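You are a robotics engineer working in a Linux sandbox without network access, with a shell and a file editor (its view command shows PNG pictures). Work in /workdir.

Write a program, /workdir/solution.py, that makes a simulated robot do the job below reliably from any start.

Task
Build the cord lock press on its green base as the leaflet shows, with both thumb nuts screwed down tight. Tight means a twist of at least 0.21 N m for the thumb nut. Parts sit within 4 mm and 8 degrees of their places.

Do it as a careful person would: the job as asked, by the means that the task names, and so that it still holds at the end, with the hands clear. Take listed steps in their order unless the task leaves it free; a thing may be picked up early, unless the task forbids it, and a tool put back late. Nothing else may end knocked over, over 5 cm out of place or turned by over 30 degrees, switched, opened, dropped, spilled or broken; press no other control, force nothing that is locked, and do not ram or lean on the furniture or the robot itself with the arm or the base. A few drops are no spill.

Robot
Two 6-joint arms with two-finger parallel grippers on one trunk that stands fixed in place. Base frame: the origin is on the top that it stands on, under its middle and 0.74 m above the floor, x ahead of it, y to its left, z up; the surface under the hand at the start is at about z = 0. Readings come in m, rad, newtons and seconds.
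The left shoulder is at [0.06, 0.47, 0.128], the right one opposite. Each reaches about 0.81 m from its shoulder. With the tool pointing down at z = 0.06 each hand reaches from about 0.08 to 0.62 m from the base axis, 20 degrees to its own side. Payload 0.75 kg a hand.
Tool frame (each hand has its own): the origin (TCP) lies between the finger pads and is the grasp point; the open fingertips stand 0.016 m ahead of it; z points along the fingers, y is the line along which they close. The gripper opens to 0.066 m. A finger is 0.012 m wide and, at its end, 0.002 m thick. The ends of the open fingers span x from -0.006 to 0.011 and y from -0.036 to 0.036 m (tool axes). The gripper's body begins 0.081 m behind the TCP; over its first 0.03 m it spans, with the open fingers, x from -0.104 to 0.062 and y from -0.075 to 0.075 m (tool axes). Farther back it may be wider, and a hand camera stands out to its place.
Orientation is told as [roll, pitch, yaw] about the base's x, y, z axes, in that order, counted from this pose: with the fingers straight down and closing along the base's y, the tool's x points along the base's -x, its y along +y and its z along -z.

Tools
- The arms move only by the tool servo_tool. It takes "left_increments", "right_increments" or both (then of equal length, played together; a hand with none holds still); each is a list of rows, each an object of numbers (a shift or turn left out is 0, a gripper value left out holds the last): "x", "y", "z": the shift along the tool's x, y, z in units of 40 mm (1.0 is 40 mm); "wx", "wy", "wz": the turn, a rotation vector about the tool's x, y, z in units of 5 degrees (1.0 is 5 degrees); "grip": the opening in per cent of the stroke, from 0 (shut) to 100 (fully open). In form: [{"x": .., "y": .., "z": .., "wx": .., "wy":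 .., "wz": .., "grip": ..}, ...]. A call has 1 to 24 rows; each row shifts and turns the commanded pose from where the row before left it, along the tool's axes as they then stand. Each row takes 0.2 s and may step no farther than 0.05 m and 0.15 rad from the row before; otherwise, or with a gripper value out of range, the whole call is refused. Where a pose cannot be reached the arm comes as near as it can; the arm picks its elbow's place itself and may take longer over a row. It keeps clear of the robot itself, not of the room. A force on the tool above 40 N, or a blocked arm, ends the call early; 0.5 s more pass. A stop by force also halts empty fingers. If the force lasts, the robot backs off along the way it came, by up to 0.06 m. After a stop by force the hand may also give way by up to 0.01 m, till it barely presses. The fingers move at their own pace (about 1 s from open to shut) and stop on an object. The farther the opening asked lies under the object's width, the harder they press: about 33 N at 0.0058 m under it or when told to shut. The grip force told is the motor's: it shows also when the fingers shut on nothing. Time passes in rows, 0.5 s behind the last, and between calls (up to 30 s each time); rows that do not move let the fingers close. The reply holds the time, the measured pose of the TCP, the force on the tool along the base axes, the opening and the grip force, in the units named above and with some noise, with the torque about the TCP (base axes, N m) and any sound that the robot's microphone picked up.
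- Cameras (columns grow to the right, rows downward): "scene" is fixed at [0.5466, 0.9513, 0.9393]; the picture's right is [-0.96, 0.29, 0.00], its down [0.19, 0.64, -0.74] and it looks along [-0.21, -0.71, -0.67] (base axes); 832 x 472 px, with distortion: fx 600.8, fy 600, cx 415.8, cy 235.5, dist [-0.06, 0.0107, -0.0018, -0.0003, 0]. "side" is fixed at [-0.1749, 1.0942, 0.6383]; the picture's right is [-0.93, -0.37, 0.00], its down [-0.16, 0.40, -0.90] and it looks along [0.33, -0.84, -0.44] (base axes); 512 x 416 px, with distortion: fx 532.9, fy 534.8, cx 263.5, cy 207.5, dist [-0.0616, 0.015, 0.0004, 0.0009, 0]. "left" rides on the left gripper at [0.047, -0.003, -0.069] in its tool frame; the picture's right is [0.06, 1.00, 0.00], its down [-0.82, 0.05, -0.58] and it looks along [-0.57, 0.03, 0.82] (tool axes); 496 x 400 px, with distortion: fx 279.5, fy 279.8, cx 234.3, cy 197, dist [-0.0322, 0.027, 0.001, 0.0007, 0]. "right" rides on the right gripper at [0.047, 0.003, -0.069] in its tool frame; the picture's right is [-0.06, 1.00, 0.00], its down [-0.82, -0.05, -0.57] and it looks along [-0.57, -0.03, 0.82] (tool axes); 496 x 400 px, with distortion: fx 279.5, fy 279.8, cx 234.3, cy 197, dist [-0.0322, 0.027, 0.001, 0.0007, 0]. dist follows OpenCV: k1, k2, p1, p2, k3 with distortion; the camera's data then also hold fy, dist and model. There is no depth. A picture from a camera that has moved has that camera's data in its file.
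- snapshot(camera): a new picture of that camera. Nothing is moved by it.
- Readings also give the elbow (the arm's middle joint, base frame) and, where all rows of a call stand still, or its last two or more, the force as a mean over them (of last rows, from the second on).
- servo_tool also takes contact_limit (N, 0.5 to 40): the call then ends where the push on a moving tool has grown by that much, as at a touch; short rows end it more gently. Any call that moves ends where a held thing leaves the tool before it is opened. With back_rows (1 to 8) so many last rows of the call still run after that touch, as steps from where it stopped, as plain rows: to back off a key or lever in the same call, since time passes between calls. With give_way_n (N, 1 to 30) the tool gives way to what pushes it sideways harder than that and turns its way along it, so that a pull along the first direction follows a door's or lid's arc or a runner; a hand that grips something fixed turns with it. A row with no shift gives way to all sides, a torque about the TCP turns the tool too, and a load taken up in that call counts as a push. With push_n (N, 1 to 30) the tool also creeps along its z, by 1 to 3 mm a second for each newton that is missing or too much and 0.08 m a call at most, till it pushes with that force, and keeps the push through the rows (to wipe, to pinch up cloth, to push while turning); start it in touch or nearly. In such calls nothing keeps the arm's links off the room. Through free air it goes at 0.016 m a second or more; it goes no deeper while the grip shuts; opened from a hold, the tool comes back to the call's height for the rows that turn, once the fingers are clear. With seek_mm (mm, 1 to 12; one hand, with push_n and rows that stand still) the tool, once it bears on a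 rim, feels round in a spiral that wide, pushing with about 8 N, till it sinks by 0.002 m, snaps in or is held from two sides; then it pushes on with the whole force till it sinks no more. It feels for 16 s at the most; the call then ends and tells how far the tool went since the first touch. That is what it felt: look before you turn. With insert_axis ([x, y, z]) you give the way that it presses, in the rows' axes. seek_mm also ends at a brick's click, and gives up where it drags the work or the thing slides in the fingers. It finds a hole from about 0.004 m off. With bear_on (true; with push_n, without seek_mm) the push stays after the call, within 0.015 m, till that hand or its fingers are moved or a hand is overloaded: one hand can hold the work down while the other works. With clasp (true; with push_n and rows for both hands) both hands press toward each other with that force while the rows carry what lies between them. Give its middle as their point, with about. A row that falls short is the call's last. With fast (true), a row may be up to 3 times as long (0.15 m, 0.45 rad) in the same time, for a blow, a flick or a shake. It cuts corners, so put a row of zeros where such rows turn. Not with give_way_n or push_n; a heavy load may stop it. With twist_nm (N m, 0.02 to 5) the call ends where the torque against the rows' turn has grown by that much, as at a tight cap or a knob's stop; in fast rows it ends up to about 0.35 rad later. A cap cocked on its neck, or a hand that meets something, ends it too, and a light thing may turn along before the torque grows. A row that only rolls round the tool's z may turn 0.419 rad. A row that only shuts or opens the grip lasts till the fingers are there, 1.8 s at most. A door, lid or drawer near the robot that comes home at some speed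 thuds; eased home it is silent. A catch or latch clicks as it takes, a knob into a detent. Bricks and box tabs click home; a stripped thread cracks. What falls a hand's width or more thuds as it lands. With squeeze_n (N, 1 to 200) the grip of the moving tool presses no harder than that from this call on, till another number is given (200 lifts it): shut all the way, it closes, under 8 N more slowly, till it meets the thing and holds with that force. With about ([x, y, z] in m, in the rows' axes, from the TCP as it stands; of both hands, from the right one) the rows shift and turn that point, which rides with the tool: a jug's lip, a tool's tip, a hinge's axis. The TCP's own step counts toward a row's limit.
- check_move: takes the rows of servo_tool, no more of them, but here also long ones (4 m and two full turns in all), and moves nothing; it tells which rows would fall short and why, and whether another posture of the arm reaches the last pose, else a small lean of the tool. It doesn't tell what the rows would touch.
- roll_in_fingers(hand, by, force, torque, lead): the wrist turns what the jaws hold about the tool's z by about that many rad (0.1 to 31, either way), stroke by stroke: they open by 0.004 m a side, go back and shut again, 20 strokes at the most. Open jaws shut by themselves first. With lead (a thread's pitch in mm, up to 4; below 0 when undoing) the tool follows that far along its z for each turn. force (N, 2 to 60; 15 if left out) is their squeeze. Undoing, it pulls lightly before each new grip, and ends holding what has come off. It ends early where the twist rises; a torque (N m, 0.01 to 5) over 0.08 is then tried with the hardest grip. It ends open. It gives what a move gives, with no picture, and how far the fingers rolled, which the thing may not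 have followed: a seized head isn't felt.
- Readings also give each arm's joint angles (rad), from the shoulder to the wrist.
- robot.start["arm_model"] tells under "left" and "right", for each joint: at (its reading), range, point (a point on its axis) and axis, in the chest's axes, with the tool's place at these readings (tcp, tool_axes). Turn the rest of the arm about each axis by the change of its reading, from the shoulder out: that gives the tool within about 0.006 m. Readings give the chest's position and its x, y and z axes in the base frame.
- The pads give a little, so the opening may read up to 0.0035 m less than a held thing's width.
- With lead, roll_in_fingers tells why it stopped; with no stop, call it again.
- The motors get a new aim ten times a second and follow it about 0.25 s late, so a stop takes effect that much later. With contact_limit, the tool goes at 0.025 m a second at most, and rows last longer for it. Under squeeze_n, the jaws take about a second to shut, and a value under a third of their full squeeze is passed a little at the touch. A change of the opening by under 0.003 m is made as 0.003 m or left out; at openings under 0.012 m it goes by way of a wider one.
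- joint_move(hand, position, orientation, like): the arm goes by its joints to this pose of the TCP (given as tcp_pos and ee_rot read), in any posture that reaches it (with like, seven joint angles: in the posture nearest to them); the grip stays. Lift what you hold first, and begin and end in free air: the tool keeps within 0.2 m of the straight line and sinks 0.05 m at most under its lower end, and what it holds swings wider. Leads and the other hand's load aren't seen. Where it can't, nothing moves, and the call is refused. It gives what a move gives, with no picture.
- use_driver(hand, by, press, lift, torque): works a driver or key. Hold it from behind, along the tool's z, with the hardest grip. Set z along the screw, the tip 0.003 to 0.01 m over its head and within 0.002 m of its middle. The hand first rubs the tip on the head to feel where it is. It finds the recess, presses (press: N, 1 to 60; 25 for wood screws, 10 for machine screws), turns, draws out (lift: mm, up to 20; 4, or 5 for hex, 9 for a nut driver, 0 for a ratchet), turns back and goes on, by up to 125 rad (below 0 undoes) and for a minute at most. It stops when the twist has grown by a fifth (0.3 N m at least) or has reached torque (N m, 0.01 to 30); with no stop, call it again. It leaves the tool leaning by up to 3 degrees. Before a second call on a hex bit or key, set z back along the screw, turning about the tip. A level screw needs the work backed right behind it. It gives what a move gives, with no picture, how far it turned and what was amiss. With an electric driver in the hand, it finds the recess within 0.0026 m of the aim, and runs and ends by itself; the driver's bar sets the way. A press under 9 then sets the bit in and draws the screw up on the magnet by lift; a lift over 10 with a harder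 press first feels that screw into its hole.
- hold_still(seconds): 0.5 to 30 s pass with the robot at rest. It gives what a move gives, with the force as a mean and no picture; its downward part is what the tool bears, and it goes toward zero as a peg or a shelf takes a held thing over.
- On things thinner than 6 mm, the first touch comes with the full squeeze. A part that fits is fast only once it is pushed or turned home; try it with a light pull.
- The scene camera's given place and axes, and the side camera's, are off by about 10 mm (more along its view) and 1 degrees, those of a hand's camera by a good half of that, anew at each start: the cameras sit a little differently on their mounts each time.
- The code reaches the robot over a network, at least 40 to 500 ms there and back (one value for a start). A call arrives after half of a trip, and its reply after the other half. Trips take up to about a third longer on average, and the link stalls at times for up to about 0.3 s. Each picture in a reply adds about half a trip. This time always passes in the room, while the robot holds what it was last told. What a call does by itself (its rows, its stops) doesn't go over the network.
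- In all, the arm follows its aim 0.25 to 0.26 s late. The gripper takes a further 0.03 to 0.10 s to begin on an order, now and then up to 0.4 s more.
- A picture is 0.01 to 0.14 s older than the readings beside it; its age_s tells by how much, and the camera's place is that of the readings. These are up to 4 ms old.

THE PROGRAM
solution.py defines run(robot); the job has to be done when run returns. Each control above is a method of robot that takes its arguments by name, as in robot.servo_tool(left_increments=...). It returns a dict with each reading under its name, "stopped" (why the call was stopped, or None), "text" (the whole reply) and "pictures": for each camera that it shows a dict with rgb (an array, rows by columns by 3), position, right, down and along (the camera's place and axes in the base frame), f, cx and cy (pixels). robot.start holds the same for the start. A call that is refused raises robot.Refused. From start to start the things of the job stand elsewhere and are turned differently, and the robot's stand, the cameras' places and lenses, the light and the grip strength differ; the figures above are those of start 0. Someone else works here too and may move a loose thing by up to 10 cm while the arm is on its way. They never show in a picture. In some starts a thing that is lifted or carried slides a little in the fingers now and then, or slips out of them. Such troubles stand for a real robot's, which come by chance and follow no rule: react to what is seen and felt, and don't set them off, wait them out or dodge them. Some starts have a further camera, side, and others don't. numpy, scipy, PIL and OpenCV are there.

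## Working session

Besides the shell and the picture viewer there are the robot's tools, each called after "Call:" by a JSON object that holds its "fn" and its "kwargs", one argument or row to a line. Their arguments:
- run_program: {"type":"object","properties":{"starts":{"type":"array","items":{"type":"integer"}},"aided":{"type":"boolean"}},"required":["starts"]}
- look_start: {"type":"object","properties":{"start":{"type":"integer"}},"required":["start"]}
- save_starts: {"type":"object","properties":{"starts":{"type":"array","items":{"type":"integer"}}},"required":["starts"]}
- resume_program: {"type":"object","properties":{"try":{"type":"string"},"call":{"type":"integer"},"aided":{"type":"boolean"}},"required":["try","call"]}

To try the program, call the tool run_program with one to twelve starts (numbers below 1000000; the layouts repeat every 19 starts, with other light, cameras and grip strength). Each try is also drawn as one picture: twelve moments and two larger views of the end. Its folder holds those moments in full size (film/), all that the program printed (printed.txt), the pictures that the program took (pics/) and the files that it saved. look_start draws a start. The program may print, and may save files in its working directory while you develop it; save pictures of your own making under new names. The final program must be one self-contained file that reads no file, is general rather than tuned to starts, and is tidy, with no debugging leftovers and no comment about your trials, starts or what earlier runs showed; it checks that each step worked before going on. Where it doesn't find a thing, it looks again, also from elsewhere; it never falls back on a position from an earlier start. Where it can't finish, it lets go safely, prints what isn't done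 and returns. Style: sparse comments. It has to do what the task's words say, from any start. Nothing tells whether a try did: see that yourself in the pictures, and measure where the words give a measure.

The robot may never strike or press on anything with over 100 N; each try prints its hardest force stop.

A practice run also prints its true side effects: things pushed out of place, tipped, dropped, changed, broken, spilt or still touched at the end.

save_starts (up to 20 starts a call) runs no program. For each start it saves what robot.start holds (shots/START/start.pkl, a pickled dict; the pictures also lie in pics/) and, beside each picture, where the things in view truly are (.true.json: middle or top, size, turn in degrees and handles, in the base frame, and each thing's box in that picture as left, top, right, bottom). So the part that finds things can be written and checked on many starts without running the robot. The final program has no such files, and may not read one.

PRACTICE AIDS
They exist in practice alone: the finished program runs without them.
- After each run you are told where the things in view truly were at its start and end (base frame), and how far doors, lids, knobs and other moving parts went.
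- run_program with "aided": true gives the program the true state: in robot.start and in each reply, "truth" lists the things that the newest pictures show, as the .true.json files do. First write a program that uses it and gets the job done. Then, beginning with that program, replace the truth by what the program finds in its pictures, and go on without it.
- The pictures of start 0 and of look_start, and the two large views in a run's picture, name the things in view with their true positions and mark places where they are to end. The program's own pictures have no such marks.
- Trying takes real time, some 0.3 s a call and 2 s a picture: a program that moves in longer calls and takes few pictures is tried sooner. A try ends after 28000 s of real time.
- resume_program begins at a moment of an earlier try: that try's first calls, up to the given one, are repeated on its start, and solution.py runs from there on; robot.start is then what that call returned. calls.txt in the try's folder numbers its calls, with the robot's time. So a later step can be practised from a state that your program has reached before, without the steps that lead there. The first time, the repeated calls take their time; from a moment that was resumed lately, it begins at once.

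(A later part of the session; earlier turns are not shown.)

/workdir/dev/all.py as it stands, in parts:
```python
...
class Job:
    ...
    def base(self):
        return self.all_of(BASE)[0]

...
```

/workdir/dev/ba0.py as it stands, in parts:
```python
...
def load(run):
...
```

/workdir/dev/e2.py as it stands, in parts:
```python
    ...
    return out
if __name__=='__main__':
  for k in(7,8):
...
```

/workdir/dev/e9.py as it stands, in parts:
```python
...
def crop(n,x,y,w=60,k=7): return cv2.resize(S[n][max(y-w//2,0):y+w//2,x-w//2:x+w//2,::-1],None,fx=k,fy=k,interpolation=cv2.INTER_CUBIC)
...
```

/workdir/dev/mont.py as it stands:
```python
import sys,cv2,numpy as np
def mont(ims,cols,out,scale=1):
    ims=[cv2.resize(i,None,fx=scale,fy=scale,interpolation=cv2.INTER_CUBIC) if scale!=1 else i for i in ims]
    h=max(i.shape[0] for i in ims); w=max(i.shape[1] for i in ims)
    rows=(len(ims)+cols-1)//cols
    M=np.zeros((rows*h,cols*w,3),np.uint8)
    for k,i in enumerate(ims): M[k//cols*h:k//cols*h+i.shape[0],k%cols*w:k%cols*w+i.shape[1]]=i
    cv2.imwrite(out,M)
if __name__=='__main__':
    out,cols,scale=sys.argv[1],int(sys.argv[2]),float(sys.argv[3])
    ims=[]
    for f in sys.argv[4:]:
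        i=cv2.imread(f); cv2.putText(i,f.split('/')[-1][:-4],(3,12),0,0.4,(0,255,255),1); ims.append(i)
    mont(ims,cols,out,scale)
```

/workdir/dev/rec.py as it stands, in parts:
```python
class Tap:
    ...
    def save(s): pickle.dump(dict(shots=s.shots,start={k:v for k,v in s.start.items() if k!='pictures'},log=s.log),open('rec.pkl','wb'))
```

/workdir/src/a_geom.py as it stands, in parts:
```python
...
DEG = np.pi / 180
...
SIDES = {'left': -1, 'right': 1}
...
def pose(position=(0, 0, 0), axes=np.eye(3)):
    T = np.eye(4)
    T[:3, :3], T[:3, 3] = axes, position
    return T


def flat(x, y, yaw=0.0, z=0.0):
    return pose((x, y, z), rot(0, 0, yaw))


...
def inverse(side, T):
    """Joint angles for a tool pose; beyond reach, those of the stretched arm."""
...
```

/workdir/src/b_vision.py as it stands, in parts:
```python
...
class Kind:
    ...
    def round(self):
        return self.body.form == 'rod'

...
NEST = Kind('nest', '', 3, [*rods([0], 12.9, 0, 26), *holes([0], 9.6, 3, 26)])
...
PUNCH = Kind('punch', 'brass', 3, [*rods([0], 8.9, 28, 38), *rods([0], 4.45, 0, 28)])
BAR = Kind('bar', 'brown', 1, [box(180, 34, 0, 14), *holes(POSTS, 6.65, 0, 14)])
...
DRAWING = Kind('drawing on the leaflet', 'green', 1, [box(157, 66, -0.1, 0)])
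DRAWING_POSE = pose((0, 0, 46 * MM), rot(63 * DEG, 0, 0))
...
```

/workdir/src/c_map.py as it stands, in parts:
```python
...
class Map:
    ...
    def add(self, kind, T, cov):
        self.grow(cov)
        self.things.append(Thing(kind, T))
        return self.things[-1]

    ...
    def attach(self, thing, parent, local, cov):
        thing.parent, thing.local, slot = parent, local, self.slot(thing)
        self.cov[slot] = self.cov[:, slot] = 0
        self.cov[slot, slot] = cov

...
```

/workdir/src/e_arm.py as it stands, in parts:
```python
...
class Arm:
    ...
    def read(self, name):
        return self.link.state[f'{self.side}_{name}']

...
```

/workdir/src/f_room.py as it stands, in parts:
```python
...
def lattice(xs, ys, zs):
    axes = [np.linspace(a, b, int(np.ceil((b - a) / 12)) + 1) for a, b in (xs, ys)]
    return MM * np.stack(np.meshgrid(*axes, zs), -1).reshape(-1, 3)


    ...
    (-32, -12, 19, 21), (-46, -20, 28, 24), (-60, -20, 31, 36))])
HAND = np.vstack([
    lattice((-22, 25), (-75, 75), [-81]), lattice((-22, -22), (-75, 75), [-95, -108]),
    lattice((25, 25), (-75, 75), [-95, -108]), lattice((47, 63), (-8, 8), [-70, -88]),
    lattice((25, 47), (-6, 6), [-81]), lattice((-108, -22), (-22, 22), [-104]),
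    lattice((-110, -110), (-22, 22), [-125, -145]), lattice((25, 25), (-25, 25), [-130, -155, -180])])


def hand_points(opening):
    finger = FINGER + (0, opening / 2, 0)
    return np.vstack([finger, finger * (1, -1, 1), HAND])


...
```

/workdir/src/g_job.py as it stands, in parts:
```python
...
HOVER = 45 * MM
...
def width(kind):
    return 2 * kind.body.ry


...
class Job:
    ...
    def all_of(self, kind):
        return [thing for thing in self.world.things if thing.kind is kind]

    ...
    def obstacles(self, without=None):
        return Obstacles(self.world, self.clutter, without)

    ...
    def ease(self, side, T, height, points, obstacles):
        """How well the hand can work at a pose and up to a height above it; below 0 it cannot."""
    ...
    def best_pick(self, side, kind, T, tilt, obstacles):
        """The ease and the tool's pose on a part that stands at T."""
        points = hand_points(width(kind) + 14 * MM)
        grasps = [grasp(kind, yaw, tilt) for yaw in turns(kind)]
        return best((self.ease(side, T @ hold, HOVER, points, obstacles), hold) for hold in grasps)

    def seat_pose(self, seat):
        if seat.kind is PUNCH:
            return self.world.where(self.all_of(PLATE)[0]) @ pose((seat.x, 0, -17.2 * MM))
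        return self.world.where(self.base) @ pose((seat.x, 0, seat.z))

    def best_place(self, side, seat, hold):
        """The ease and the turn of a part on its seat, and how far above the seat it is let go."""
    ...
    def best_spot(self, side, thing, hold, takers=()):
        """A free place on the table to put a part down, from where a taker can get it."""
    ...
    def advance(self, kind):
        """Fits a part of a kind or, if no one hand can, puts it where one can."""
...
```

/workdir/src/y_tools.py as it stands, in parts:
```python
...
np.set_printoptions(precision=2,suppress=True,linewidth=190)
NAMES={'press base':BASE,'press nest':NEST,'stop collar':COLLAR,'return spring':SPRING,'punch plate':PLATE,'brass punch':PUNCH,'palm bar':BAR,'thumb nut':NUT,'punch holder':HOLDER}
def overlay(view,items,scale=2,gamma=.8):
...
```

View /workdir/dev/v.png

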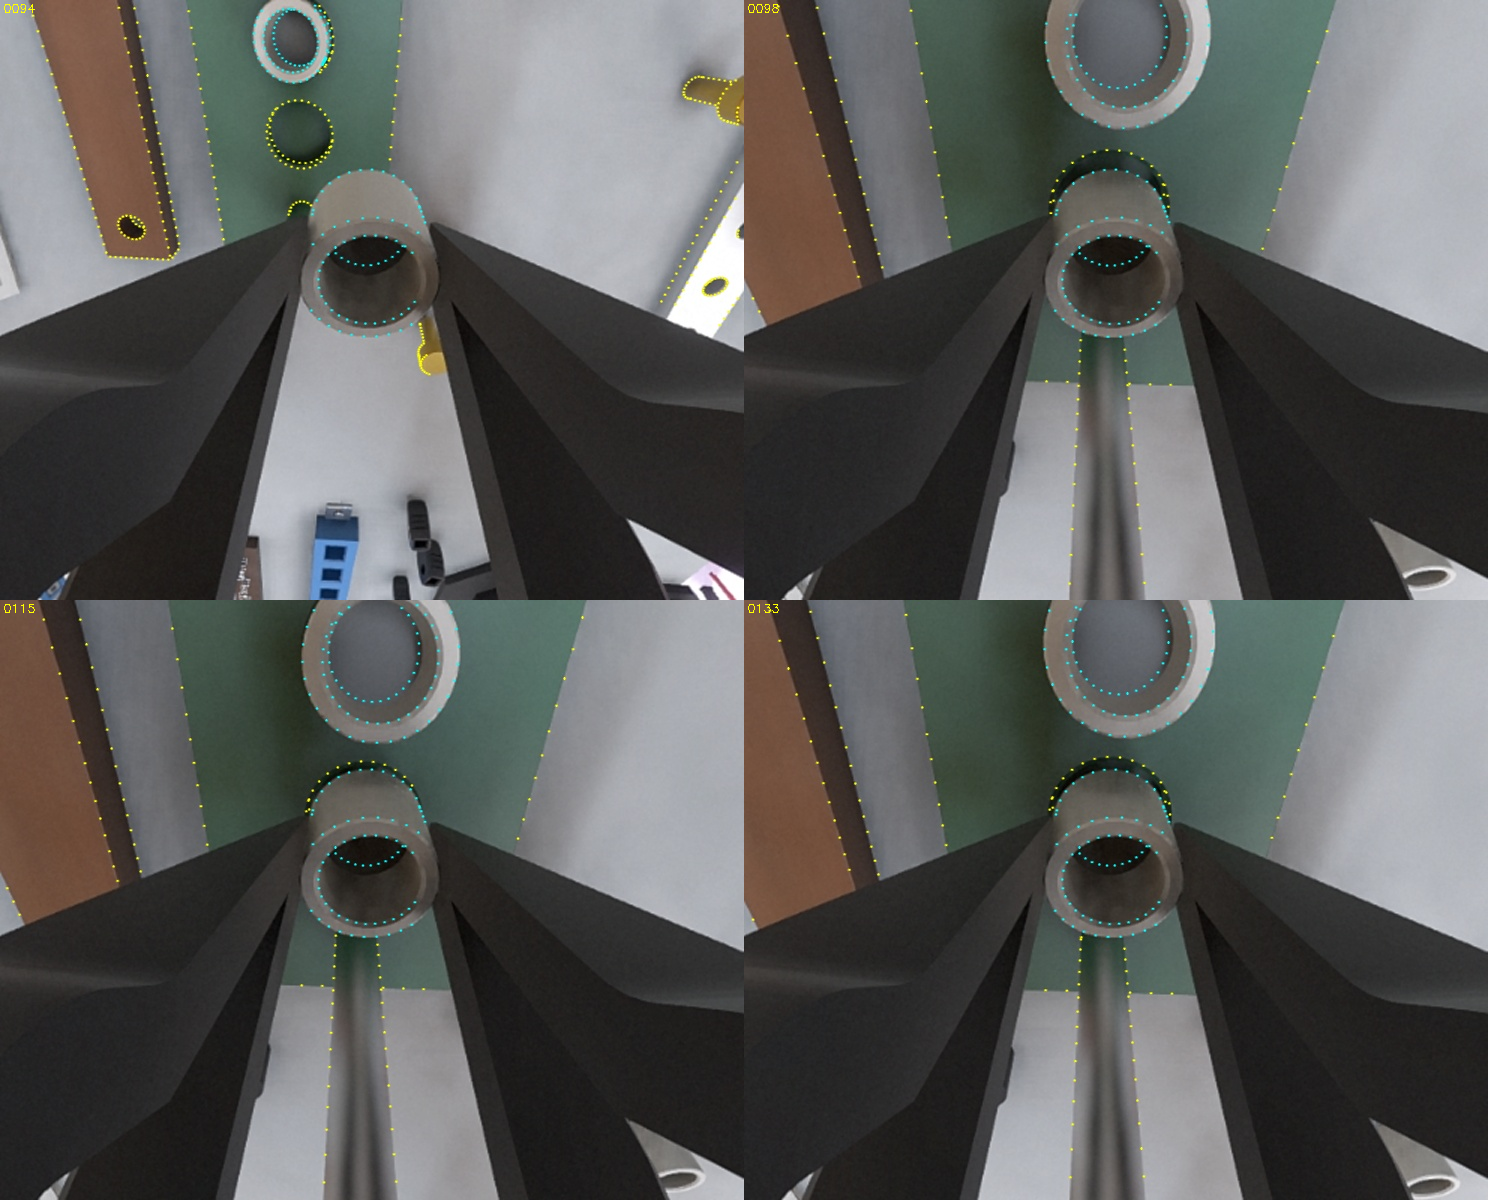

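```bash
cd /workdir; for s in 0 1 5 6 7; do echo "== $s"; awk '/pick .* collar/{exit} {print}' runs/016_start$s/log.txt | grep -E 'pick|place|  at |TROUBLE|SEATED' | cut -c1-130 | head -24; done
```

```text
== 0
[42] pick right nest [0.2  0.03] [ 0.  0. -1.]
[53] place 0.0 0.608 0.5236 0
[67]   at [-0.53  1.48  0.78] F [0.1, -0.1, 0.6] lag [ 0.03  8.3   7.15  0.74  2.58 -6.56]
[71]   at [0.27 1.14 5.14] F [-1.5, -1.5, 13.5] lag [-2.77 38.72 22.88 -9.51 11.98 -0.68]
[90]   at [0.65 0.58 0.59] F [2.9, 7.0, 0.5] lag [ 2.39 -6.73 17.17 -6.65  1.32  9.66]
[94]   at [ 0.68 -0.75 -0.64] F [-4.2, -10.6, 10.5] lag [ 12.02  25.15  12.63   7.7  -21.55  -5.99]
[95]   at [ 0.79 -0.77 -0.52] F [3.6, 3.3, 9.1] lag [14.89 13.27 15.54  1.11 -9.3  -2.23]
[100] SEATED nest [-0.04 -0.08  0.24 -1.71  1.36 -0.  ]
[100] pick left nest [0.41 0.32] [ 0.  0. -1.]
[112] place -0.036 0.474 -0.7854 0
[131]   at [-0.48  0.04 -2.24] F [2.5, -5.6, 3.6] lag [-3.81  1.01  2.85  2.32  4.21 -5.17]
[135]   at [-0.08 -0.59  4.13] F [-6.8, 11.4, 9.4] lag [-4.99 23.17  4.89 -7.88 -4.67  9.73]
[151]   at [-1.31  0.74  0.85] F [-1.5, -0.3, 1.5] lag [-4.34  0.22 -1.82  1.21  5.37 -5.64]
[155]   at [ 0.02 -1.46  4.6 ] F [-4.7, 4.6, 11.0] lag [-3.77 28.23 13.65 -7.05  3.9  -6.77]
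[174]   at [0.79 1.32 0.85] F [1.9, -2.7, 3.5] lag [ 5.32 -0.04 10.83 -0.98 -5.82 -2.11]
[178]   at [ 0.06 -0.74  4.35] F [-2.6, 7.9, 13.6] lag [ 5.1  29.21 14.59 -5.61  0.39  5.57]
[178] TROUBLE the nest does not go in
[188]   at [-1.19  2.08 -2.  ] F [-1.6, 3.5, 1.0] lag [ 8.22  5.98 -1.96 -0.59 -1.36  2.8 ]
[189]   at [ 1.06 -2.    1.72] F [1.2, -1.0, 2.0] lag [ 8.16  6.83  2.61 -2.25  2.11  7.48]
[235] pick left nest [ 0.22 -0.  ] [ 0.  0. -1.]
[250] place -0.036 0.4894 0.0 0
[257]   at [ 0.73 -0.63  0.71] F [1.4, -0.9, 2.8] lag [10.35  1.73  6.4  -1.06  4.2   7.9 ]
[261]   at [-0.37 -0.92  5.82] F [-5.2, 11.6, 16.2] lag [ 1.44 33.39 13.03 -1.02 -6.21  0.7 ]
[280]   at [-0.73  0.84 -0.8 ] F [2.9, -4.4, 3.4] lag [ 2.29 -0.9   1.14 -0.03  1.98  3.61]
== 1
[42] pick left nest [0.21 0.26] [ 0.  0. -1.]
[58] place 0.0 0.5398 -0.5236 0
[69]   at [-0.11  0.24  0.68] F [-0.3, 0.8, 1.5] lag [ 4.02  1.42  6.39 -1.78  3.18  4.48]
[70]   at [ 0.02 -0.1   1.38] F [1.4, -2.3, 2.1] lag [ 3.96  4.5   5.18 -1.8   3.76  4.44]
[71]   at [-0.08  0.14  0.27] F [3.6, -4.4, 7.9] lag [ 4.    7.63  1.36 -1.79  6.99  4.45]
[76] SEATED nest [ 0.33 -0.04  0.5  -2.69  0.2  -0.  ]
[76] pick left nest [0.41 0.24] [ 0.  0. -1.]
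[88] place 0.036 0.4429 -3.1416 0
[97]   at [-0.35  0.93  1.52] F [2.1, -3.9, 4.7] lag [-3.65 -2.63 18.44 -0.84 -8.11  6.81]
[101]   at [ 0.87 -1.06  6.82] F [-6.1, 5.6, 24.0] lag [ -3.64  44.06  23.62  -0.81 -15.64 -10.4 ]
[116]   at [-0.09  2.32  0.33] F [4.2, -6.6, 5.8] lag [ 5.58  7.56 10.72 -2.33  5.39  4.25]
[120]   at [ 1.12 -2.93  7.54] F [-1.8, 5.9, 21.9] lag [  7.41  44.84  16.01   8.33 -15.06  -8.55]
[132]   at [-0.7   0.48  0.55] F [-0.1, -2.4, 7.4] lag [-2.14 11.18 13.31 -0.55  0.7  -6.39]
[136]   at [ 1.5  -1.9   7.27] F [-4.4, 3.4, 26.2] lag [ -2.07  47.48  24.48  -3.18 -18.86  -6.58]
[136] TROUBLE the nest does not go in
[146]   at [-1.44  1.69 -3.14] F [-1.6, 0.8, 1.0] lag [-4.22  4.34  9.88 -2.82 -3.83 -4.64]
[147]   at [-1.19 -0.19  1.18] F [-3.3, 2.4, 1.3] lag [-4.11  8.04  9.91 -4.15 -9.52 -0.53]
[148]   at [ 1.23 -0.86  2.08] F [-5.9, 4.4, 3.5] lag [-4.02 11.85  7.5  -7.46 -0.39  2.42]
[193] pick left nest [0.44 0.12] [ 0.  0. -1.]
[211] place 0.036 -0.8734 0.0 0
[225]   at [ 1.51 -0.68  5.27] F [-0.3, 0.5, 18.9] lag [  4.91  45.58  17.06  15.32  -6.21 -13.5 ]
[237]   at [ 0.57 -0.55  5.65] F [-0.7, 3.6, 18.0] lag [ 7.4  45.79  9.71  7.18 -4.14 -7.57]
[249]   at [ 1.39 -0.24  5.26] F [-0.6, 3.7, 16.5] lag [ 11.62  42.    14.36   6.12 -12.09   3.03]
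[249] TROUBLE the nest does not go in
== 5
[42] pick left nest [0.47 0.2 ] [ 0.  0. -1.]
[55] place 0.0 0.5102 -0.5236 0
[68]   at [-0.07 -0.49 -0.01] F [0.7, -0.9, 3.0] lag [ 5.58 20.45  9.74 -4.7  -4.45 -0.81]
[69]   at [0.2  0.42 0.51] F [1.0, -1.3, 5.4] lag [  5.38  18.55  14.91  -2.38 -12.64 -10.25]
[70]   at [ 0.64 -0.28  0.82] F [1.6, -2.3, 9.1] lag [ 5.72 23.55 12.16  3.28 -8.23 -8.59]
[75] SEATED nest [ 0.31  0.17  0.36 -0.74  7.57 -0.  ]
[75] pick left nest [0.32 0.13] [ 0.  0. -1.]
[88] place -0.036 0.4305 -0.2618 0
[108]   at [0.12 0.43 1.34] F [-0.1, -2.1, 3.2] lag [-0.67 14.21 11.9   3.12 -4.58 -9.33]
[112]   at [-0.34 -2.44  7.25] F [-3.1, 9.2, 23.3] lag [ -1.18  46.18  25.3  -18.53 -27.26  16.11]
[128]   at [ 0.16 -0.78  1.34] F [-0.1, -0.1, 2.5] lag [ 4.82 15.58  9.95 -3.22 -5.49 -7.76]
[132]   at [ 0.05 -2.27  7.09] F [-1.7, 2.2, 19.8] lag [ -1.87  49.01  20.85 -17.73  -1.85  -7.71]
[149]   at [ 0.97 -1.61  7.64] F [0.2, 2.7, 22.2] lag [  9.79  45.91  27.64 -12.08 -22.35  -3.09]
[149] TROUBLE the nest does not go in
[162]   at [ 0.4  -0.21 -0.66] F [0.4, -1.3, 2.5] lag [-3.92 22.7  10.76 -0.71 -1.84 -3.88]
[166]   at [-0.28 -0.49  1.75] F [-1.9, 5.0, 13.9] lag [ -3.64  35.33  18.01 -14.87 -20.55   3.51]
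[211] pick left nest [0.19 0.1 ] [ 0.  0. -1.]
[224] place -0.036 0.4286 -0.5236 0
[239]   at [-0.75 -0.27  0.56] F [3.2, -10.5, -1.3] lag [  4.22 -13.59   6.73  -0.94  -1.46  -9.91]
[243]   at [-0.92 -0.74  7.1 ] F [-5.3, 14.1, 20.9] lag [ -9.72  48.3    8.34  -9.58 -18.54   1.57]
[258]   at [ 0.62 -1.3   2.39] F [2.6, -10.2, 0.0] lag [ -1.23 -12.34  14.1   -5.18  -7.59   2.57]
[262]   at [ 0.55 -0.62  6.82] F [-0.9, 6.3, 22.6] lag [ 10.43  48.77  13.88 -19.33 -11.31   4.44]
[269]   at [-0.61  0.44  0.31] F [-0.6, 2.0, 1.2] lag [-3.8   9.28  9.94 -4.74 -2.63 -0.12]
[273]   at [-0.1  -0.76  7.02] F [-3.6, 18.4, 20.4] lag [  5.54  43.7   20.63 -13.73 -26.97  12.02]
== 6
[42] pick right nest [0.22 0.09] [ 0.15  0.09 -0.98]
[62] place 0.0 0.7756 2.0944 0
[76]   at [1.1  2.12 1.72] F [-1.4, -3.0, 1.9] lag [11.27  7.13  3.13 -4.55 -5.15 10.55]
[79]   at [ 0.52 -0.25 -0.2 ] F [-0.7, -1.6, 12.6] lag [12.34 26.02  8.81 -4.06  8.27  0.96]
[80]   at [ 0.58 -0.25 -0.17] F [0.3, -2.8, 11.5] lag [12.31 26.04  8.88  3.61  8.35  9.04]
[85] SEATED nest [-0.61 -0.62  0.35 -5.55 -1.53 -0.  ]
[85] pick left nest [0.14 0.19] [ 0.  0. -1.]
[102] place -0.036 0.4671 0.0 0
[119]   at [-0.8   1.56 -0.07] F [-1.2, 2.0, 1.9] lag [-1.32  4.55 24.26  1.16 -2.48 -2.35]
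[123]   at [ 0.77 -1.46  6.88] F [-0.5, 3.0, 22.4] lag [ -1.06  40.    41.77  -0.68 -24.95   3.41]
[145]   at [-0.19 -0.25  6.61] F [-7.5, 12.8, 19.9] lag [  6.6   43.36  27.81   1.67 -16.69  -6.48]
[161]   at [1.57 0.62 0.39] F [3.2, -6.1, 9.2] lag [ 6.95 13.05 20.18  2.42  4.49 -6.16]
[165]   at [ 1.49 -0.51  6.68] F [1.6, 2.2, 21.2] lag [13.76 45.63 28.89  4.67 -8.    5.49]
[165] TROUBLE the nest does not go in
[177]   at [0.61 0.76 0.08] F [1.3, -1.2, 2.4] lag [ 7.27 14.19 11.22  1.31  3.83  2.49]
[178]   at [ 1.31 -0.46  1.6 ] F [2.3, -2.2, 9.4] lag [ 8.56 16.06 14.4   3.45  2.43  2.57]
[223] pick left nest [0.35 0.18] [ 0.  0. -1.]
[241] place -0.036 0.5302 0.0 0
[259]   at [-0.4  -0.26 -0.29] F [-4.3, 4.9, 2.4] lag [-0.36  5.69 24.71 -0.86 -4.31 -4.79]
[263]   at [ 0.27 -0.44  4.57] F [-2.5, 4.1, 17.1] lag [ -2.8   22.36  45.47   8.56 -26.28  -5.56]
[283]   at [ 0.9  -1.11  5.48] F [1.2, -0.6, 18.3] lag [  1.97  27.79  33.85   1.86 -25.39   5.85]
[299]   at [ 0.22 -1.57  5.85] F [3.0, -6.1, 18.4] lag [ 0.52 36.59 30.62  1.18 -4.43  7.69]
[299] TROUBLE the nest does not go in
[310]   at [ 0.73 -0.35 -1.16] F [8.3, -7.9, -1.2] lag [  2.21 -18.17  26.47  -5.93  -1.97  -3.39]
== 7
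[42] pick right nest [ 0.21 -0.09] [ 0.  0. -1.]
[58] place 0.0 0.706 2.8798 0
[71]   at [-1.6   0.68  2.17] F [1.2, 1.7, 2.5] lag [ 4.01  6.26  3.94 -2.89 -2.11 -0.03]
[72]   at [-0.07 -1.17  0.18] F [-1.9, -2.5, 3.7] lag [ 2.74  7.17  3.14 -0.05 -6.18  2.97]
[73]   at [ 0.74 -0.89  0.31] F [0.1, 0.1, 7.2] lag [-1.76  6.61  4.45  3.58 -9.46 -4.1 ]
[78] SEATED nest [ 0.58  0.69  0.31  0.26 -2.29  0.  ]
[78] pick left nest [0.39 0.06] [ 0.43 -0.25 -0.87]
[90] place -0.036 0.5533 -2.3562 0
[96]   at [-2.06  0.31 -0.24] F [-5.8, 10.9, 2.8] lag [ 3.83  5.48  4.21  4.   -6.3  -6.33]
[97]   at [ 0.41 -1.46  2.46] F [0.5, -2.4, 2.2] lag [-4.14  4.44 13.45  6.47 -9.73 -4.61]
[98]   at [-0.13 -2.09 -0.01] F [3.0, -6.2, 7.2] lag [-5.47  3.8  14.07 -1.51 -0.43  5.24]
[103] SEATED nest [ 0.03 -0.    0.89  0.14  1.22 -0.  ]
[103] pick right nest [0.49 0.02] [ 0.13  0.48 -0.87]
[116] place 0.036 0.6868 -1.0472 0
[132]   at [ 0.17 -0.16  1.4 ] F [1.6, 2.8, 1.6] lag [-1.34  2.2   6.91  6.99 -0.33  4.55]
[134]   at [0.27 0.15 1.39] F [0.9, 1.5, 5.2] lag [ 0.49 13.29  3.32  2.97 -5.19 -1.95]
[135]   at [0.63 0.6  1.33] F [-2.0, -1.0, 8.2] lag [ 0.53 16.72  2.85  1.32 -1.58 -6.97]
[140] SEATED nest [ 0.63  0.13  0.83  1.   -5.13 -0.  ]
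```

```bash
cd /workdir; python - <<'E'
from PIL import Image
import glob
for f in sorted(glob.glob('runs/016_start3/film/*'))[:6]: print(f, Image.open(f).size)
E
grep -n '^ *1[0-3][0-9]\b' runs/016_start3/calls.txt | sed -n '8,11p;22,25p' | cut -c1-120
```

```text
runs/016_start3/film/00_0s.png (640, 400)
runs/016_start3/film/01_27s.png (640, 400)
runs/016_start3/film/02_95s.png (640, 400)
runs/016_start3/film/03_119s.png (640, 400)
runs/016_start3/film/04_150s.png (640, 400)
runs/016_start3/film/05_190s.png (640, 400)
107:107 187.2 s servo_tool
108:108 188.2 s servo_tool
109:109 189.3 s servo_tool
110:110 190.3 s servo_tool
121:121 201.0 s servo_tool
122:122 202.3 s servo_tool
123:123 203.3 s servo_tool
124:124 204.4 s servo_tool
```

View /workdir/runs/016_start3/film/05_190s.png

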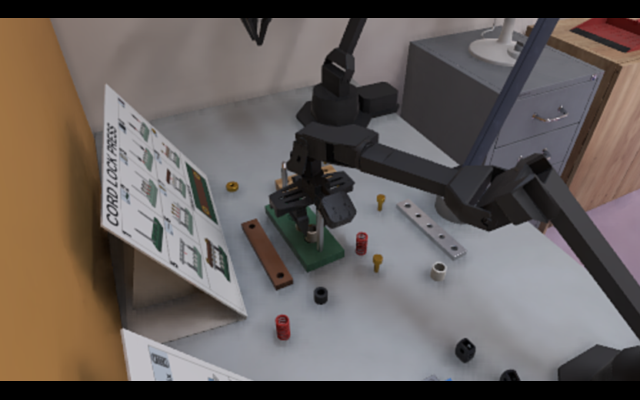

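```bash
cd /workdir; python - <<'E'
from PIL import Image
a=Image.open('runs/016_start3/film/05_190s.png').crop((240,110,400,280)).resize((800,850),Image.BICUBIC).point(lambda v:int(255*(v/255)**.6))
b=Image.open('start0/pics/000_side.png'); print(b.size)
b=b.convert('RGB').point(lambda v:int(255*(v/255)**.6)).resize((1024,832),Image.BICUBIC)
M=Image.new('RGB',(1824,850)); M.paste(a,(0,0)); M.paste(b,(800,0)); M.save('dev/v.png')
E
cat dev/e8.py | head -50; head -5 dev/lay.txt | cut -c1-400; cat dev/lib.py
```

```text
(512, 416)
from lib import *
class R: pass
for k in range(19):
    R.start=pickle.load(open(f'/workdir/shots/{k}/start.pkl','rb')); job=Job(R); t0=time.time()
    L=open('lay.txt').read().split('== ')[k+1].splitlines()[1:]
    for l in L:
        n=l.split('[')[0].strip(); c=eval('['+l.split('[')[1].split(']')[0]+']'); yaw=float(l.split(']')[2].split()[0])
        if n in NAMES: job.world.add(NAMES[n],flat(c[0],c[1],yaw*DEG),np.eye(6))
    bar=job.all_of(BAR)[0].local; job.world.add(DRAWING,flat(max(bar[0,3]+.05,.47)+.024,bar[1,3]-.07,-np.pi/2)@DRAWING_POSE,np.eye(6)); out=[]
    for s0 in job.seats:
        p=job.plan(s0.kind)
        if p is None:
            out.append(s0.kind.name[:3].upper()+'!'); seat=[s for s in job.seats if s.kind is s0.kind and not s.part][0]; thing=[t for t in job.all_of(s0.kind) if t.parent is None][0]
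        else:
            side,thing,yaw,tilt,seat=p; sc,y,drop=job.place_options(side,seat,grasp(thing.kind,0,tilt)); out.append(f'{side[0]}{tilt/DEG:.0f}'+(f'd{drop*1e3:.0f}' if drop else '')+(f'({min(sc,job.pick_options(side,thing,tilt)[0]):.1f})' if min(sc,job.pick_options(side,thing,tilt)[0])<.5 else ''))
        job.world.attach(thing,job.base,pose((seat.x,0,seat.z)),np.eye(6)); seat.part=thing
    print(k,*out,'%.0fs'%(time.time()-t0))
== 0 16
   brass punch [0.078, -0.098, 0.019] [0.018, 0.018, 0.038] 150.0 0
   brass punch [0.397, -0.107, 0.019] [0.018, 0.018, 0.038] -34.0 0
   brass punch [0.522, -0.236, 0.019] [0.018, 0.018, 0.038] -180.0 0
   palm bar [0.414, 0.059, 0.007] [0.18, 0.034, 0.014] -87.0 0
import glob,pickle,time,sys
exec(compile(''.join(open(f).read() for f in sorted(glob.glob('/workdir/src/[a-x]_*.py'))),'/workdir/dev/all.py','exec'))
open('/workdir/dev/all.py','w').write(''.join(open(f).read() for f in sorted(glob.glob('/workdir/src/[a-x]_*.py'))))
exec(open('/workdir/src/y_tools.py').read())
```

View /workdir/dev/v.png

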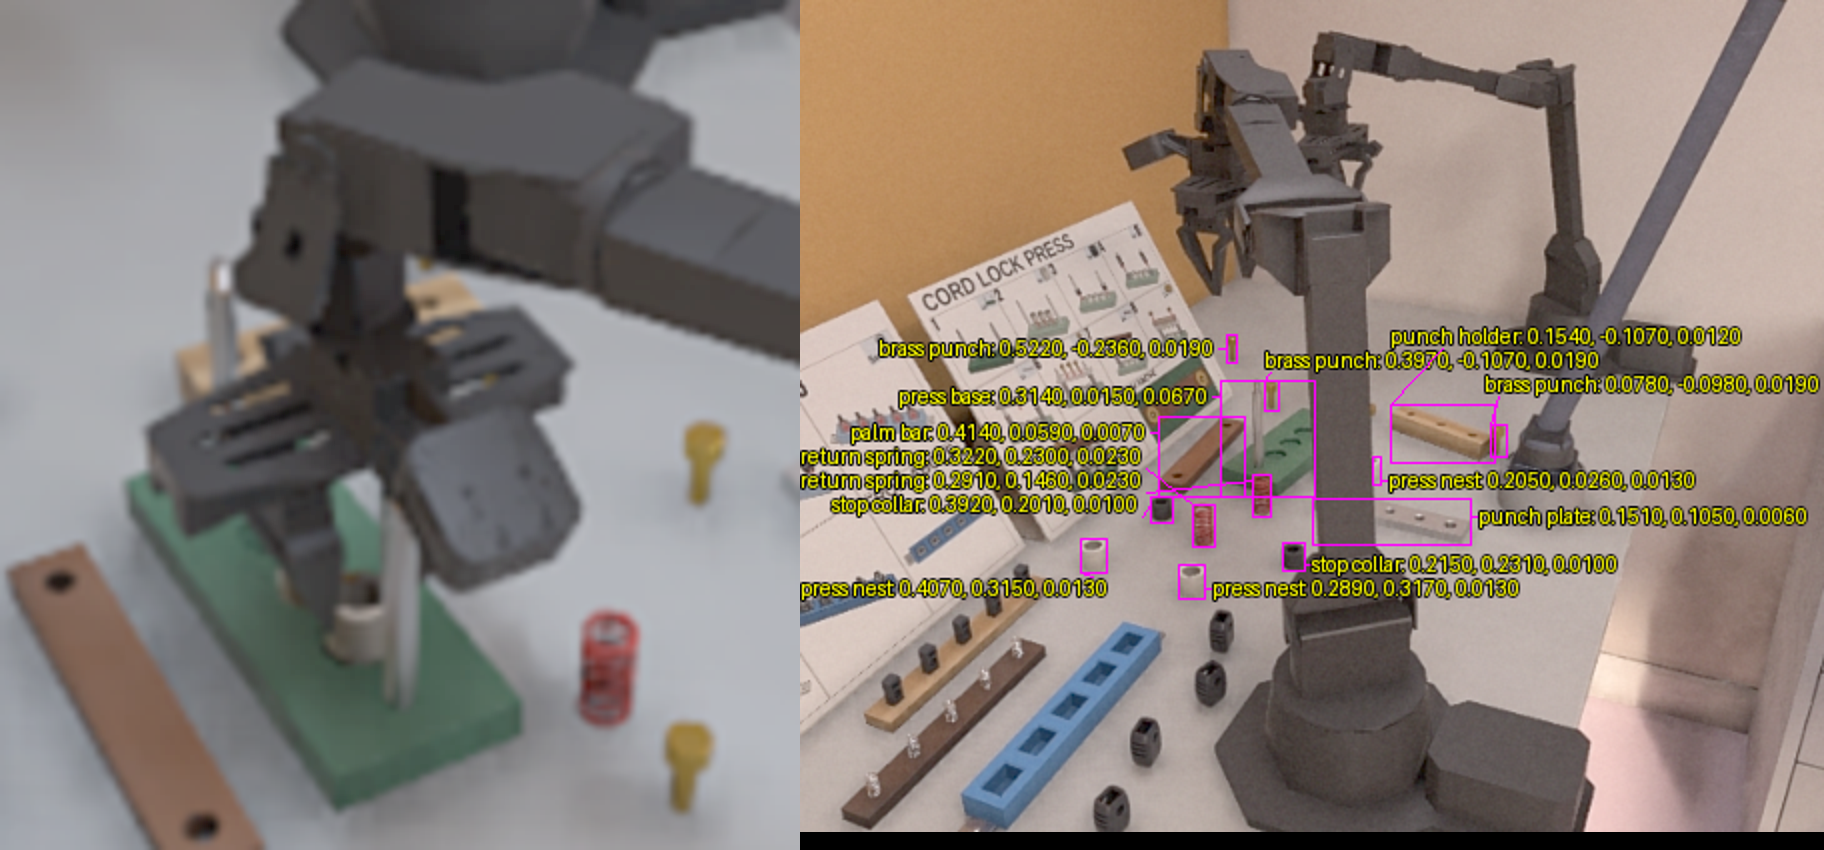

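```bash
cd /workdir; python - <<'E'
import re
s=open('src/f_room.py').read()
old=s[s.index('HAND = np.vstack(['):s.index('def hand_points')]
new='''HAND = np.vstack([
    lattice((-27, 27), (-75, 75), [-81]), lattice((-27, -27), (-75, 75), [-95, -108]),
    lattice((27, 27), (-75, 75), [-95, -108]), lattice((47, 63), (-8, 8), [-70, -88]),
    lattice((27, 47), (-6, 6), [-81]), lattice((25, 25), (-25, 25), [-130, -155, -180]),
    *(lattice((x, x), (-26, 26), [0.23 * x - 74]) for x in range(-35, -110, -8)),
    lattice((-110, -110), (-22, 22), [-125, -145])])


'''
open('src/f_room.py','w').write(s.replace(old,new))
E
cat > dev/e8.py <<'E'
from lib import *
class R: pass
def make(k):
    R.start=pickle.load(open(f'/workdir/shots/{k}/start.pkl','rb')); job=Job(R)
    L=open('/workdir/dev/lay.txt').read().split('== ')[k+1].splitlines()[1:]
    for l in L:
        n=l.split('[')[0].strip(); c=eval('['+l.split('[')[1].split(']')[0]+']'); yaw=float(l.split(']')[2].split()[0])
        if n=='press base': job.base.local=flat(c[0],c[1],yaw*DEG)
        elif n in NAMES: job.world.add(NAMES[n],flat(c[0],c[1],yaw*DEG),np.eye(6))
    bar=job.all_of(BAR)[0].local; job.world.add(DRAWING,flat(max(bar[0,3]+.05,.47)+.024,bar[1,3]-.07,-np.pi/2)@DRAWING_POSE,np.eye(6))
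    return job
if __name__=='__main__':
  for k in map(int,sys.argv[1:]):
    job=make(k); t0=time.time(); out=[]; st={}
    def pick(side,thing,hold): st.update(hold=hold,sc=job.ease(side,thing.local@hold,HOVER,hand_points(width(thing.kind)+.014),job.obstacles(thing)))
    def place(side,thing,seat):
        sc,y,drop=job.best_place(side,seat,st['hold'])[:3]; tilt=np.arccos(-st['hold'][2,2])/DEG
        q=inverse(side,job.seat_pose(seat)@flat(0,0,y)@st['hold'])
        out.append(f'{side[0]}{tilt:.0f}'+(f'd{drop*1e3:.0f}' if drop else '')+(f'({st["sc"]:.1f},{sc:.1f})' if min(sc,st['sc'])<.45 else '')+(f'e{q[2]:.2f}' if q[2]<.65 else ''))
        job.world.attach(thing,job.base,pose((seat.x,0,seat.z)),np.eye(6)); seat.part=thing
    def put_down(side,thing,takers=()):
        sc,*spot=job.best_spot(side,thing,st['hold'],takers); out.append(f'[{side[0]}>]' if spot else 'NOSPOT'); thing.local=spot[0]
    job.pick,job.place,job.put_down=pick,place,put_down
    for _ in range(25):
        e=[s for s in job.seats if not s.part]
        if not e: break
        try: job.advance(e[0].kind)
        except Exception as x: out.append(repr(x)); break
    print(k,*out,'%.0fs'%(time.time()-t0),flush=True)
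E
cd dev; export OMP_NUM_THREADS=1; (python e8.py 0 1 2 3 4 5 6 7 8 9 > /tmp/a.txt &  python e8.py 10 11 12 13 14 15 16 17 18 > /tmp/b.txt; wait); cat /tmp/a.txt /tmp/b.txt
```

```text
0 l0 l10 l10 l30d7 l10d14 l0 l20 l0 r0d3 l0d3 r0d3 r30 r0 [r>] l0 9s
1 l0 l10 l20 l30d7 r30d7 l0 l30 r0 l0d3 r0d3 r0d3 r10 r0 [r>] l0 9s
2 r0 r10 l20 l30d7 l30d7 l0 l30 r0 r0d3 r0d3 r0d3 r20 r0 [r>] l0 9s
3 r0 r20 r20 l30d7 r30d7 r0 l20 l20 r0d3 r0d3 r10d3 r0(0.2,1.0) r0 r0 7s
4 l0 r10 r10 l30d7 r10d14 l0 r0 l0 r0d3 r0d3 r0d3 l10 r0 r0 6s
5 l0 l10 l10 l30d7 l10d14 l0 l10 r0 r0d3 r0d3 l10d3 r0 r0 r0 7s
6 l10 r10 l20 l30d7 l30d7 l0 r20 r0 r0d3 r0d3 Trouble('no hand can bring a punch to its place') 6s
7 r0 l30 Trouble('no hand can bring a nest to its place') 1s
8 l0 l10 l10 l30d7 l30d7 l0 l30 r0 l0d3 r0d3 r0d3 r0 r0 [r>] l0 9s
9 l0 l10 l10 r30d7 l30d7 l0 l30 l20 l0d3 r0d3 r0d3 r0 r0 [r>] l0 9s
10 r0 r10 r10 l30d7 r30d7 l0 [l>] r0 l20 r0d3 r0d3 r0d3 r10 r0 r0 8s
11 r0 r10 r10 l30d7 r30d7 r0 r10 r0 r0d3 r0d3 r20d3 r0 r0 r0 6s
12 l0 l10 l10 l30d7 l30d7 r0 l0 l0 l0d3 r0d3 r10d3 l30 l0 r0 6s
13 r0 r20 r30 l30d7 r10d14 r0 r0 r0 r0d3 r0d3 r10d3 r10 r0 r0 6s
14 r0 r30 [l>] r10 l30d7 r30d7 r10 r10 r0 r0d3 r0d3 r0d3 r0 r0 r0 8s
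15 l0 l10 l10 l30d7 l30d7 l0 l30 r10 l0d3 r0d3 r10d3 r20 l0 r0 7s
16 l0 r10 l10 l30d7 l10d14 l0 r0 l0 l0d3 r0d3 r10d3 l10 r0 [r>] l0 9s
17 r0 r10 l10 l30d7 r30d7 l0 l30 r0 r0d3 l10d3 r20d3 r0 r0 r0 7s
18 r0 r10 r30 l30d7 r30d7 r0 r10 r0 r0d3 r0d3 r0d3 r10 r0 r0 7s
```

```bash
cd /workdir/dev; awk '/^== 6 /,/^== 8 /' lay.txt | cut -c1-90; cat > e10.py <<'E'
from e8 import *
for k,kind in ((6,PUNCH),(7,NEST),(3,BAR)):
    job=make(k)
    for t in job.all_of(kind):
        print(k,t.local[:2,3],[np.round([job.best_pick(s,kind,t.local,tl,job.obstacles(t))[0] for tl in np.array([-30,-20,-10,0,10,20,30,40,50])*DEG],2) for s in SIDES])
E
python e10.py
```

```text
== 6 16
   brass punch [0.227, -0.128, 0.019] [0.018, 0.018, 0.038] -12.0 0
   brass punch [0.288, -0.239, 0.019] [0.018, 0.018, 0.038] -25.0 0
   brass punch [0.594, -0.249, 0.019] [0.018, 0.018, 0.038] 68.0 0
   palm bar [0.445, -0.135, 0.007] [0.18, 0.034, 0.014] -100.0 0
   press base [0.346, -0.038, 0.067] [0.19, 0.08, 0.134] -86.0 0
   press nest [0.139, 0.192, 0.013] [0.026, 0.026, 0.026] 53.0 0
   press nest [0.22, 0.089, 0.013] [0.026, 0.026, 0.026] -164.0 0
   press nest [0.353, 0.183, 0.013] [0.026, 0.026, 0.026] 84.0 0
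   punch holder [0.31, -0.17, 0.012] [0.14, 0.032, 0.024] 0.0 0
   punch plate [0.189, -0.006, 0.006] [0.18, 0.034, 0.011] 15.0 0
   return spring [0.272, 0.266, 0.023] [0.022, 0.022, 0.045] 170.0 0
   return spring [0.435, 0.014, 0.023] [0.022, 0.022, 0.045] -22.0 0
   stop collar [0.373, 0.1, 0.01] [0.024, 0.023, 0.02] 145.0 0
   stop collar [0.437, 0.174, 0.01] [0.024, 0.023, 0.02] -47.0 0
   thumb nut [0.2, -0.192, 0.007] [0.028, 0.027, 0.014] -23.0 0
   thumb nut [0.34, -0.348, 0.007] [0.028, 0.027, 0.014] -19.0 0
== 7 16
   brass punch [0.167, -0.153, 0.019] [0.018, 0.018, 0.038] 82.0 0
   brass punch [0.392, -0.43, 0.019] [0.018, 0.018, 0.038] 74.0 0
   brass punch [0.399, -0.219, 0.019] [0.018, 0.018, 0.038] 68.0 0
   palm bar [0.447, -0.1, 0.007] [0.18, 0.034, 0.014] -93.0 0
   press base [0.345, -0.079, 0.067] [0.19, 0.08, 0.134] -101.0 0
   press nest [0.212, -0.086, 0.013] [0.026, 0.026, 0.026] -28.0 0
   press nest [0.39, 0.063, 0.013] [0.026, 0.026, 0.026] 29.0 0
   press nest [0.492, 0.022, 0.013] [0.026, 0.026, 0.026] 170.0 0
   punch holder [0.31, -0.27, 0.012] [0.14, 0.032, 0.024] 0.0 0
   punch plate [0.246, 0.042, 0.006] [0.18, 0.034, 0.011] 89.0 0
   return spring [0.443, 0.062, 0.023] [0.022, 0.022, 0.045] -124.0 0
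   return spring [0.507, -0.214, 0.023] [0.022, 0.022, 0.045] -112.0 0
   stop collar [0.073, -0.04, 0.01] [0.024, 0.023, 0.02] -131.0 0
   stop collar [0.475, 0.12, 0.01] [0.024, 0.023, 0.02] 121.0 0
   thumb nut [0.261, -0.384, 0.007] [0.028, 0.027, 0.014] -34.0 0
   thumb nut [0.445, -0.306, 0.007] [0.028, 0.027, 0.014] -60.0 0
== 8 16
6 [ 0.23 -0.13] [array([ 1.03,  1.02, -1.  , -1.  , -1.  ,  1.03,  1.03,  1.03,  1.03]), array([1.03, 1.03, 1.03, 1.03, 1.03, 1.03, 1.03, 1.03, 1.03])]
6 [ 0.29 -0.24] [array([-1.  , -1.  , -1.  , -1.  , -1.  , -1.  , -1.  , -1.  ,  0.67]), array([1.03, 1.03, 1.03, 1.03, 1.03, 1.03, 1.03, 1.03, 1.03])]
6 [ 0.59 -0.25] [array([-1., -1., -1., -1., -1., -1., -1., -1., -1.]), array([-1., -1., -1., -1., -1., -1., -1., -1., -1.])]
7 [ 0.21 -0.09] [array([1.03, 1.03, 1.03, 0.86, 1.03, 1.03, 1.03, 1.03, 1.02]), array([1.03, 1.03, 1.03, 1.03, 1.03, 1.03, 1.03, 1.02, 1.02])]
7 [0.39 0.06] [array([1.02, 1.01, 1.02, 1.02, 1.02, 1.02, 1.03, 1.02, 1.02]), array([-1.  , -1.  , -1.  , -1.  , -1.  ,  0.26, -1.  , -0.98,  0.86])]
7 [0.49 0.02] [array([-1.  , -1.  , -1.  , -1.  , -1.  , -0.99, -0.99, -1.  , -0.99]), array([-1.  , -1.  , -1.  , -1.  , -1.  , -1.  , -0.99, -1.  , -0.99])]
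3 [ 0.42 -0.05] [array([ 0.7 ,  0.63, -1.  , -1.  , -1.  ,  0.57,  0.73,  0.62,  0.34]), array([ 0.34,  1.01,  1.01,  1.01,  1.01,  1.01,  0.49,  0.27, -1.  ])]
```

```bash
cd /workdir; grep -B5 'TROUBLE the base' runs/016_start6/log.txt runs/016_start7/log.txt -h | grep -v route | cut -c1-230; grep -B8 -A8 'left the tool' runs/016_start6/log.txt | cut -c1-200
```

```text
[916] place 0.0 1.0157 0 0
[918] look bar=True hand [ 9.02  0.16 22.48] axis [-28.59  -0.24 -49.65] base=None [346.57 -38.54   0.16] -86.3 T[0.346, -0.038, 0.067] -86.0 0 missing: []
[920] look bar=True hand [ 8.75  0.14 22.7 ] axis [-28.64  -0.22 -49.63] base=None [346.12 -38.8    0.16] -86.4 T[0.346, -0.038, 0.067] -86.0 0 missing: []
[920] TROUBLE the base is not where it was
--
[989] place 0.0 1.0136 0 0
[991] look bar=True hand [ 7.2   0.09 19.81] axis [-28.35   0.01 -49.79] base=None [346.77 -37.92   0.14] -86.1 T[0.346, -0.038, 0.067] -86.0 0 missing: []
[993] look bar=True hand [ 7.06  0.09 19.99] axis [-28.35  -0.03 -49.79] base=None [345.69 -37.76   0.14] -86.3 T[0.346, -0.038, 0.067] -86.0 0 missing: []
[993] TROUBLE the base is not where it was
--
[580] gripped 0.0269 33.3
[583] look nut=True hand [-0.21  0.06 20.31] axis [ -1.42  -0.18 -57.28] missing: []
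[583] place 0.072 0.8468 1.309 0
[586] look nut=False hand [-0.21  0.06 20.31] axis [ -1.42  -0.18 -57.28] base=True [342.38 -79.19   0.31] 79.7 T[0.345, -0.079, 0.067] -101.0 0 missing: ['nut']
[586] TROUBLE the base is not where it was
[667] look plate=True [187.69  -6.55   0.16] -164.8 T[0.189, -0.006, 0.006] 15.0 0 missing: []
[672]   trim n=3 [ 0.58 -2.76  2.99]
[675] look plate=True [187.64  -6.61   0.15] -164.8 T[0.189, -0.006, 0.006] 15.0 0 missing: []
[675]   trim n=0 [ 0.76 -0.96  3.55]
[676] gripped 0.0338 28.5
[679] look plate=True hand [ 0.09 -0.01 16.78] axis [  0.05  -0.15 -57.3 ] missing: []
[679] place 0.0 1.03 0 0
[679] route right 3 0.0
[680] TROUBLE the right arm stopped in row 3 (right hand): the held thing left the tool; the commanded pose is now the measured one
[685] route right 1 0.0
[687] route left 1 0.0
[689] route left 1 0.0
[691] route left 1 0.0
[693] route left 1 0.0
[695] route left 1 0.0
[697] route left 1 0.0
[699] route left 1 0.0
```

```bash
cd /workdir; sed -n '/^\[680\]/,/^\[760\]/p' runs/016_start6/log.txt | grep -v 'route\|trim' | cut -c1-200 | head -12; ls runs/016_start6/ov | sed -n '/0679/,+2p'; python dev/mont.py dev/v.png 2 1.0 runs/016_start6/ov/0918.jpg runs/016_start6/ov/0920.jpg runs/016_start7/ov/0586.jpg runs/016_start7/ov/0583.jpg
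```

```text
[680] TROUBLE the right arm stopped in row 3 (right hand): the held thing left the tool; the commanded pose is now the measured one
[728] base [np.float64(0.8509301463567078), np.float64(0.8674359301005367), np.float64(0.4946528192139841)]
[728] survey 16 clutter 1640
[728] CHECKPOINT t=1012 real=1135
[728] pick right plate [ 0.19 -0.01] [ 0.  0. -1.]
[730] look plate=True [188.62 -11.57  -0.  ] -171.0 T[0.189, -0.012, 0.006] 9.0 0 missing: []
[736] look plate=True [188.82 -11.79   0.  ] -170.9 T[0.189, -0.012, 0.006] 9.0 0 missing: []
[737] gripped 0.0338 28.6
[740] look plate=True hand [ 0.69  0.1  18.87] axis [ -0.28   0.02 -57.3 ] missing: []
[740] place 0.0 1.03 0 0
[744] look plate=True hand [ 1.3   0.15 23.03] axis [ -0.99  -0.21 -57.29] base=True [346.5  -38.33   0.16] -86.3 T[0.346, -0.038, 0.067] -86.0 0 missing: []
[746] look plate=True hand [ 1.22  0.11 23.26] axis [ -0.77  -0.06 -57.29] base=True [346.55 -38.34   0.16] -85.9 T[0.346, -0.038, 0.067] -86.0 0 missing: []
0679.jpg
0730.jpg
0736.jpg
```

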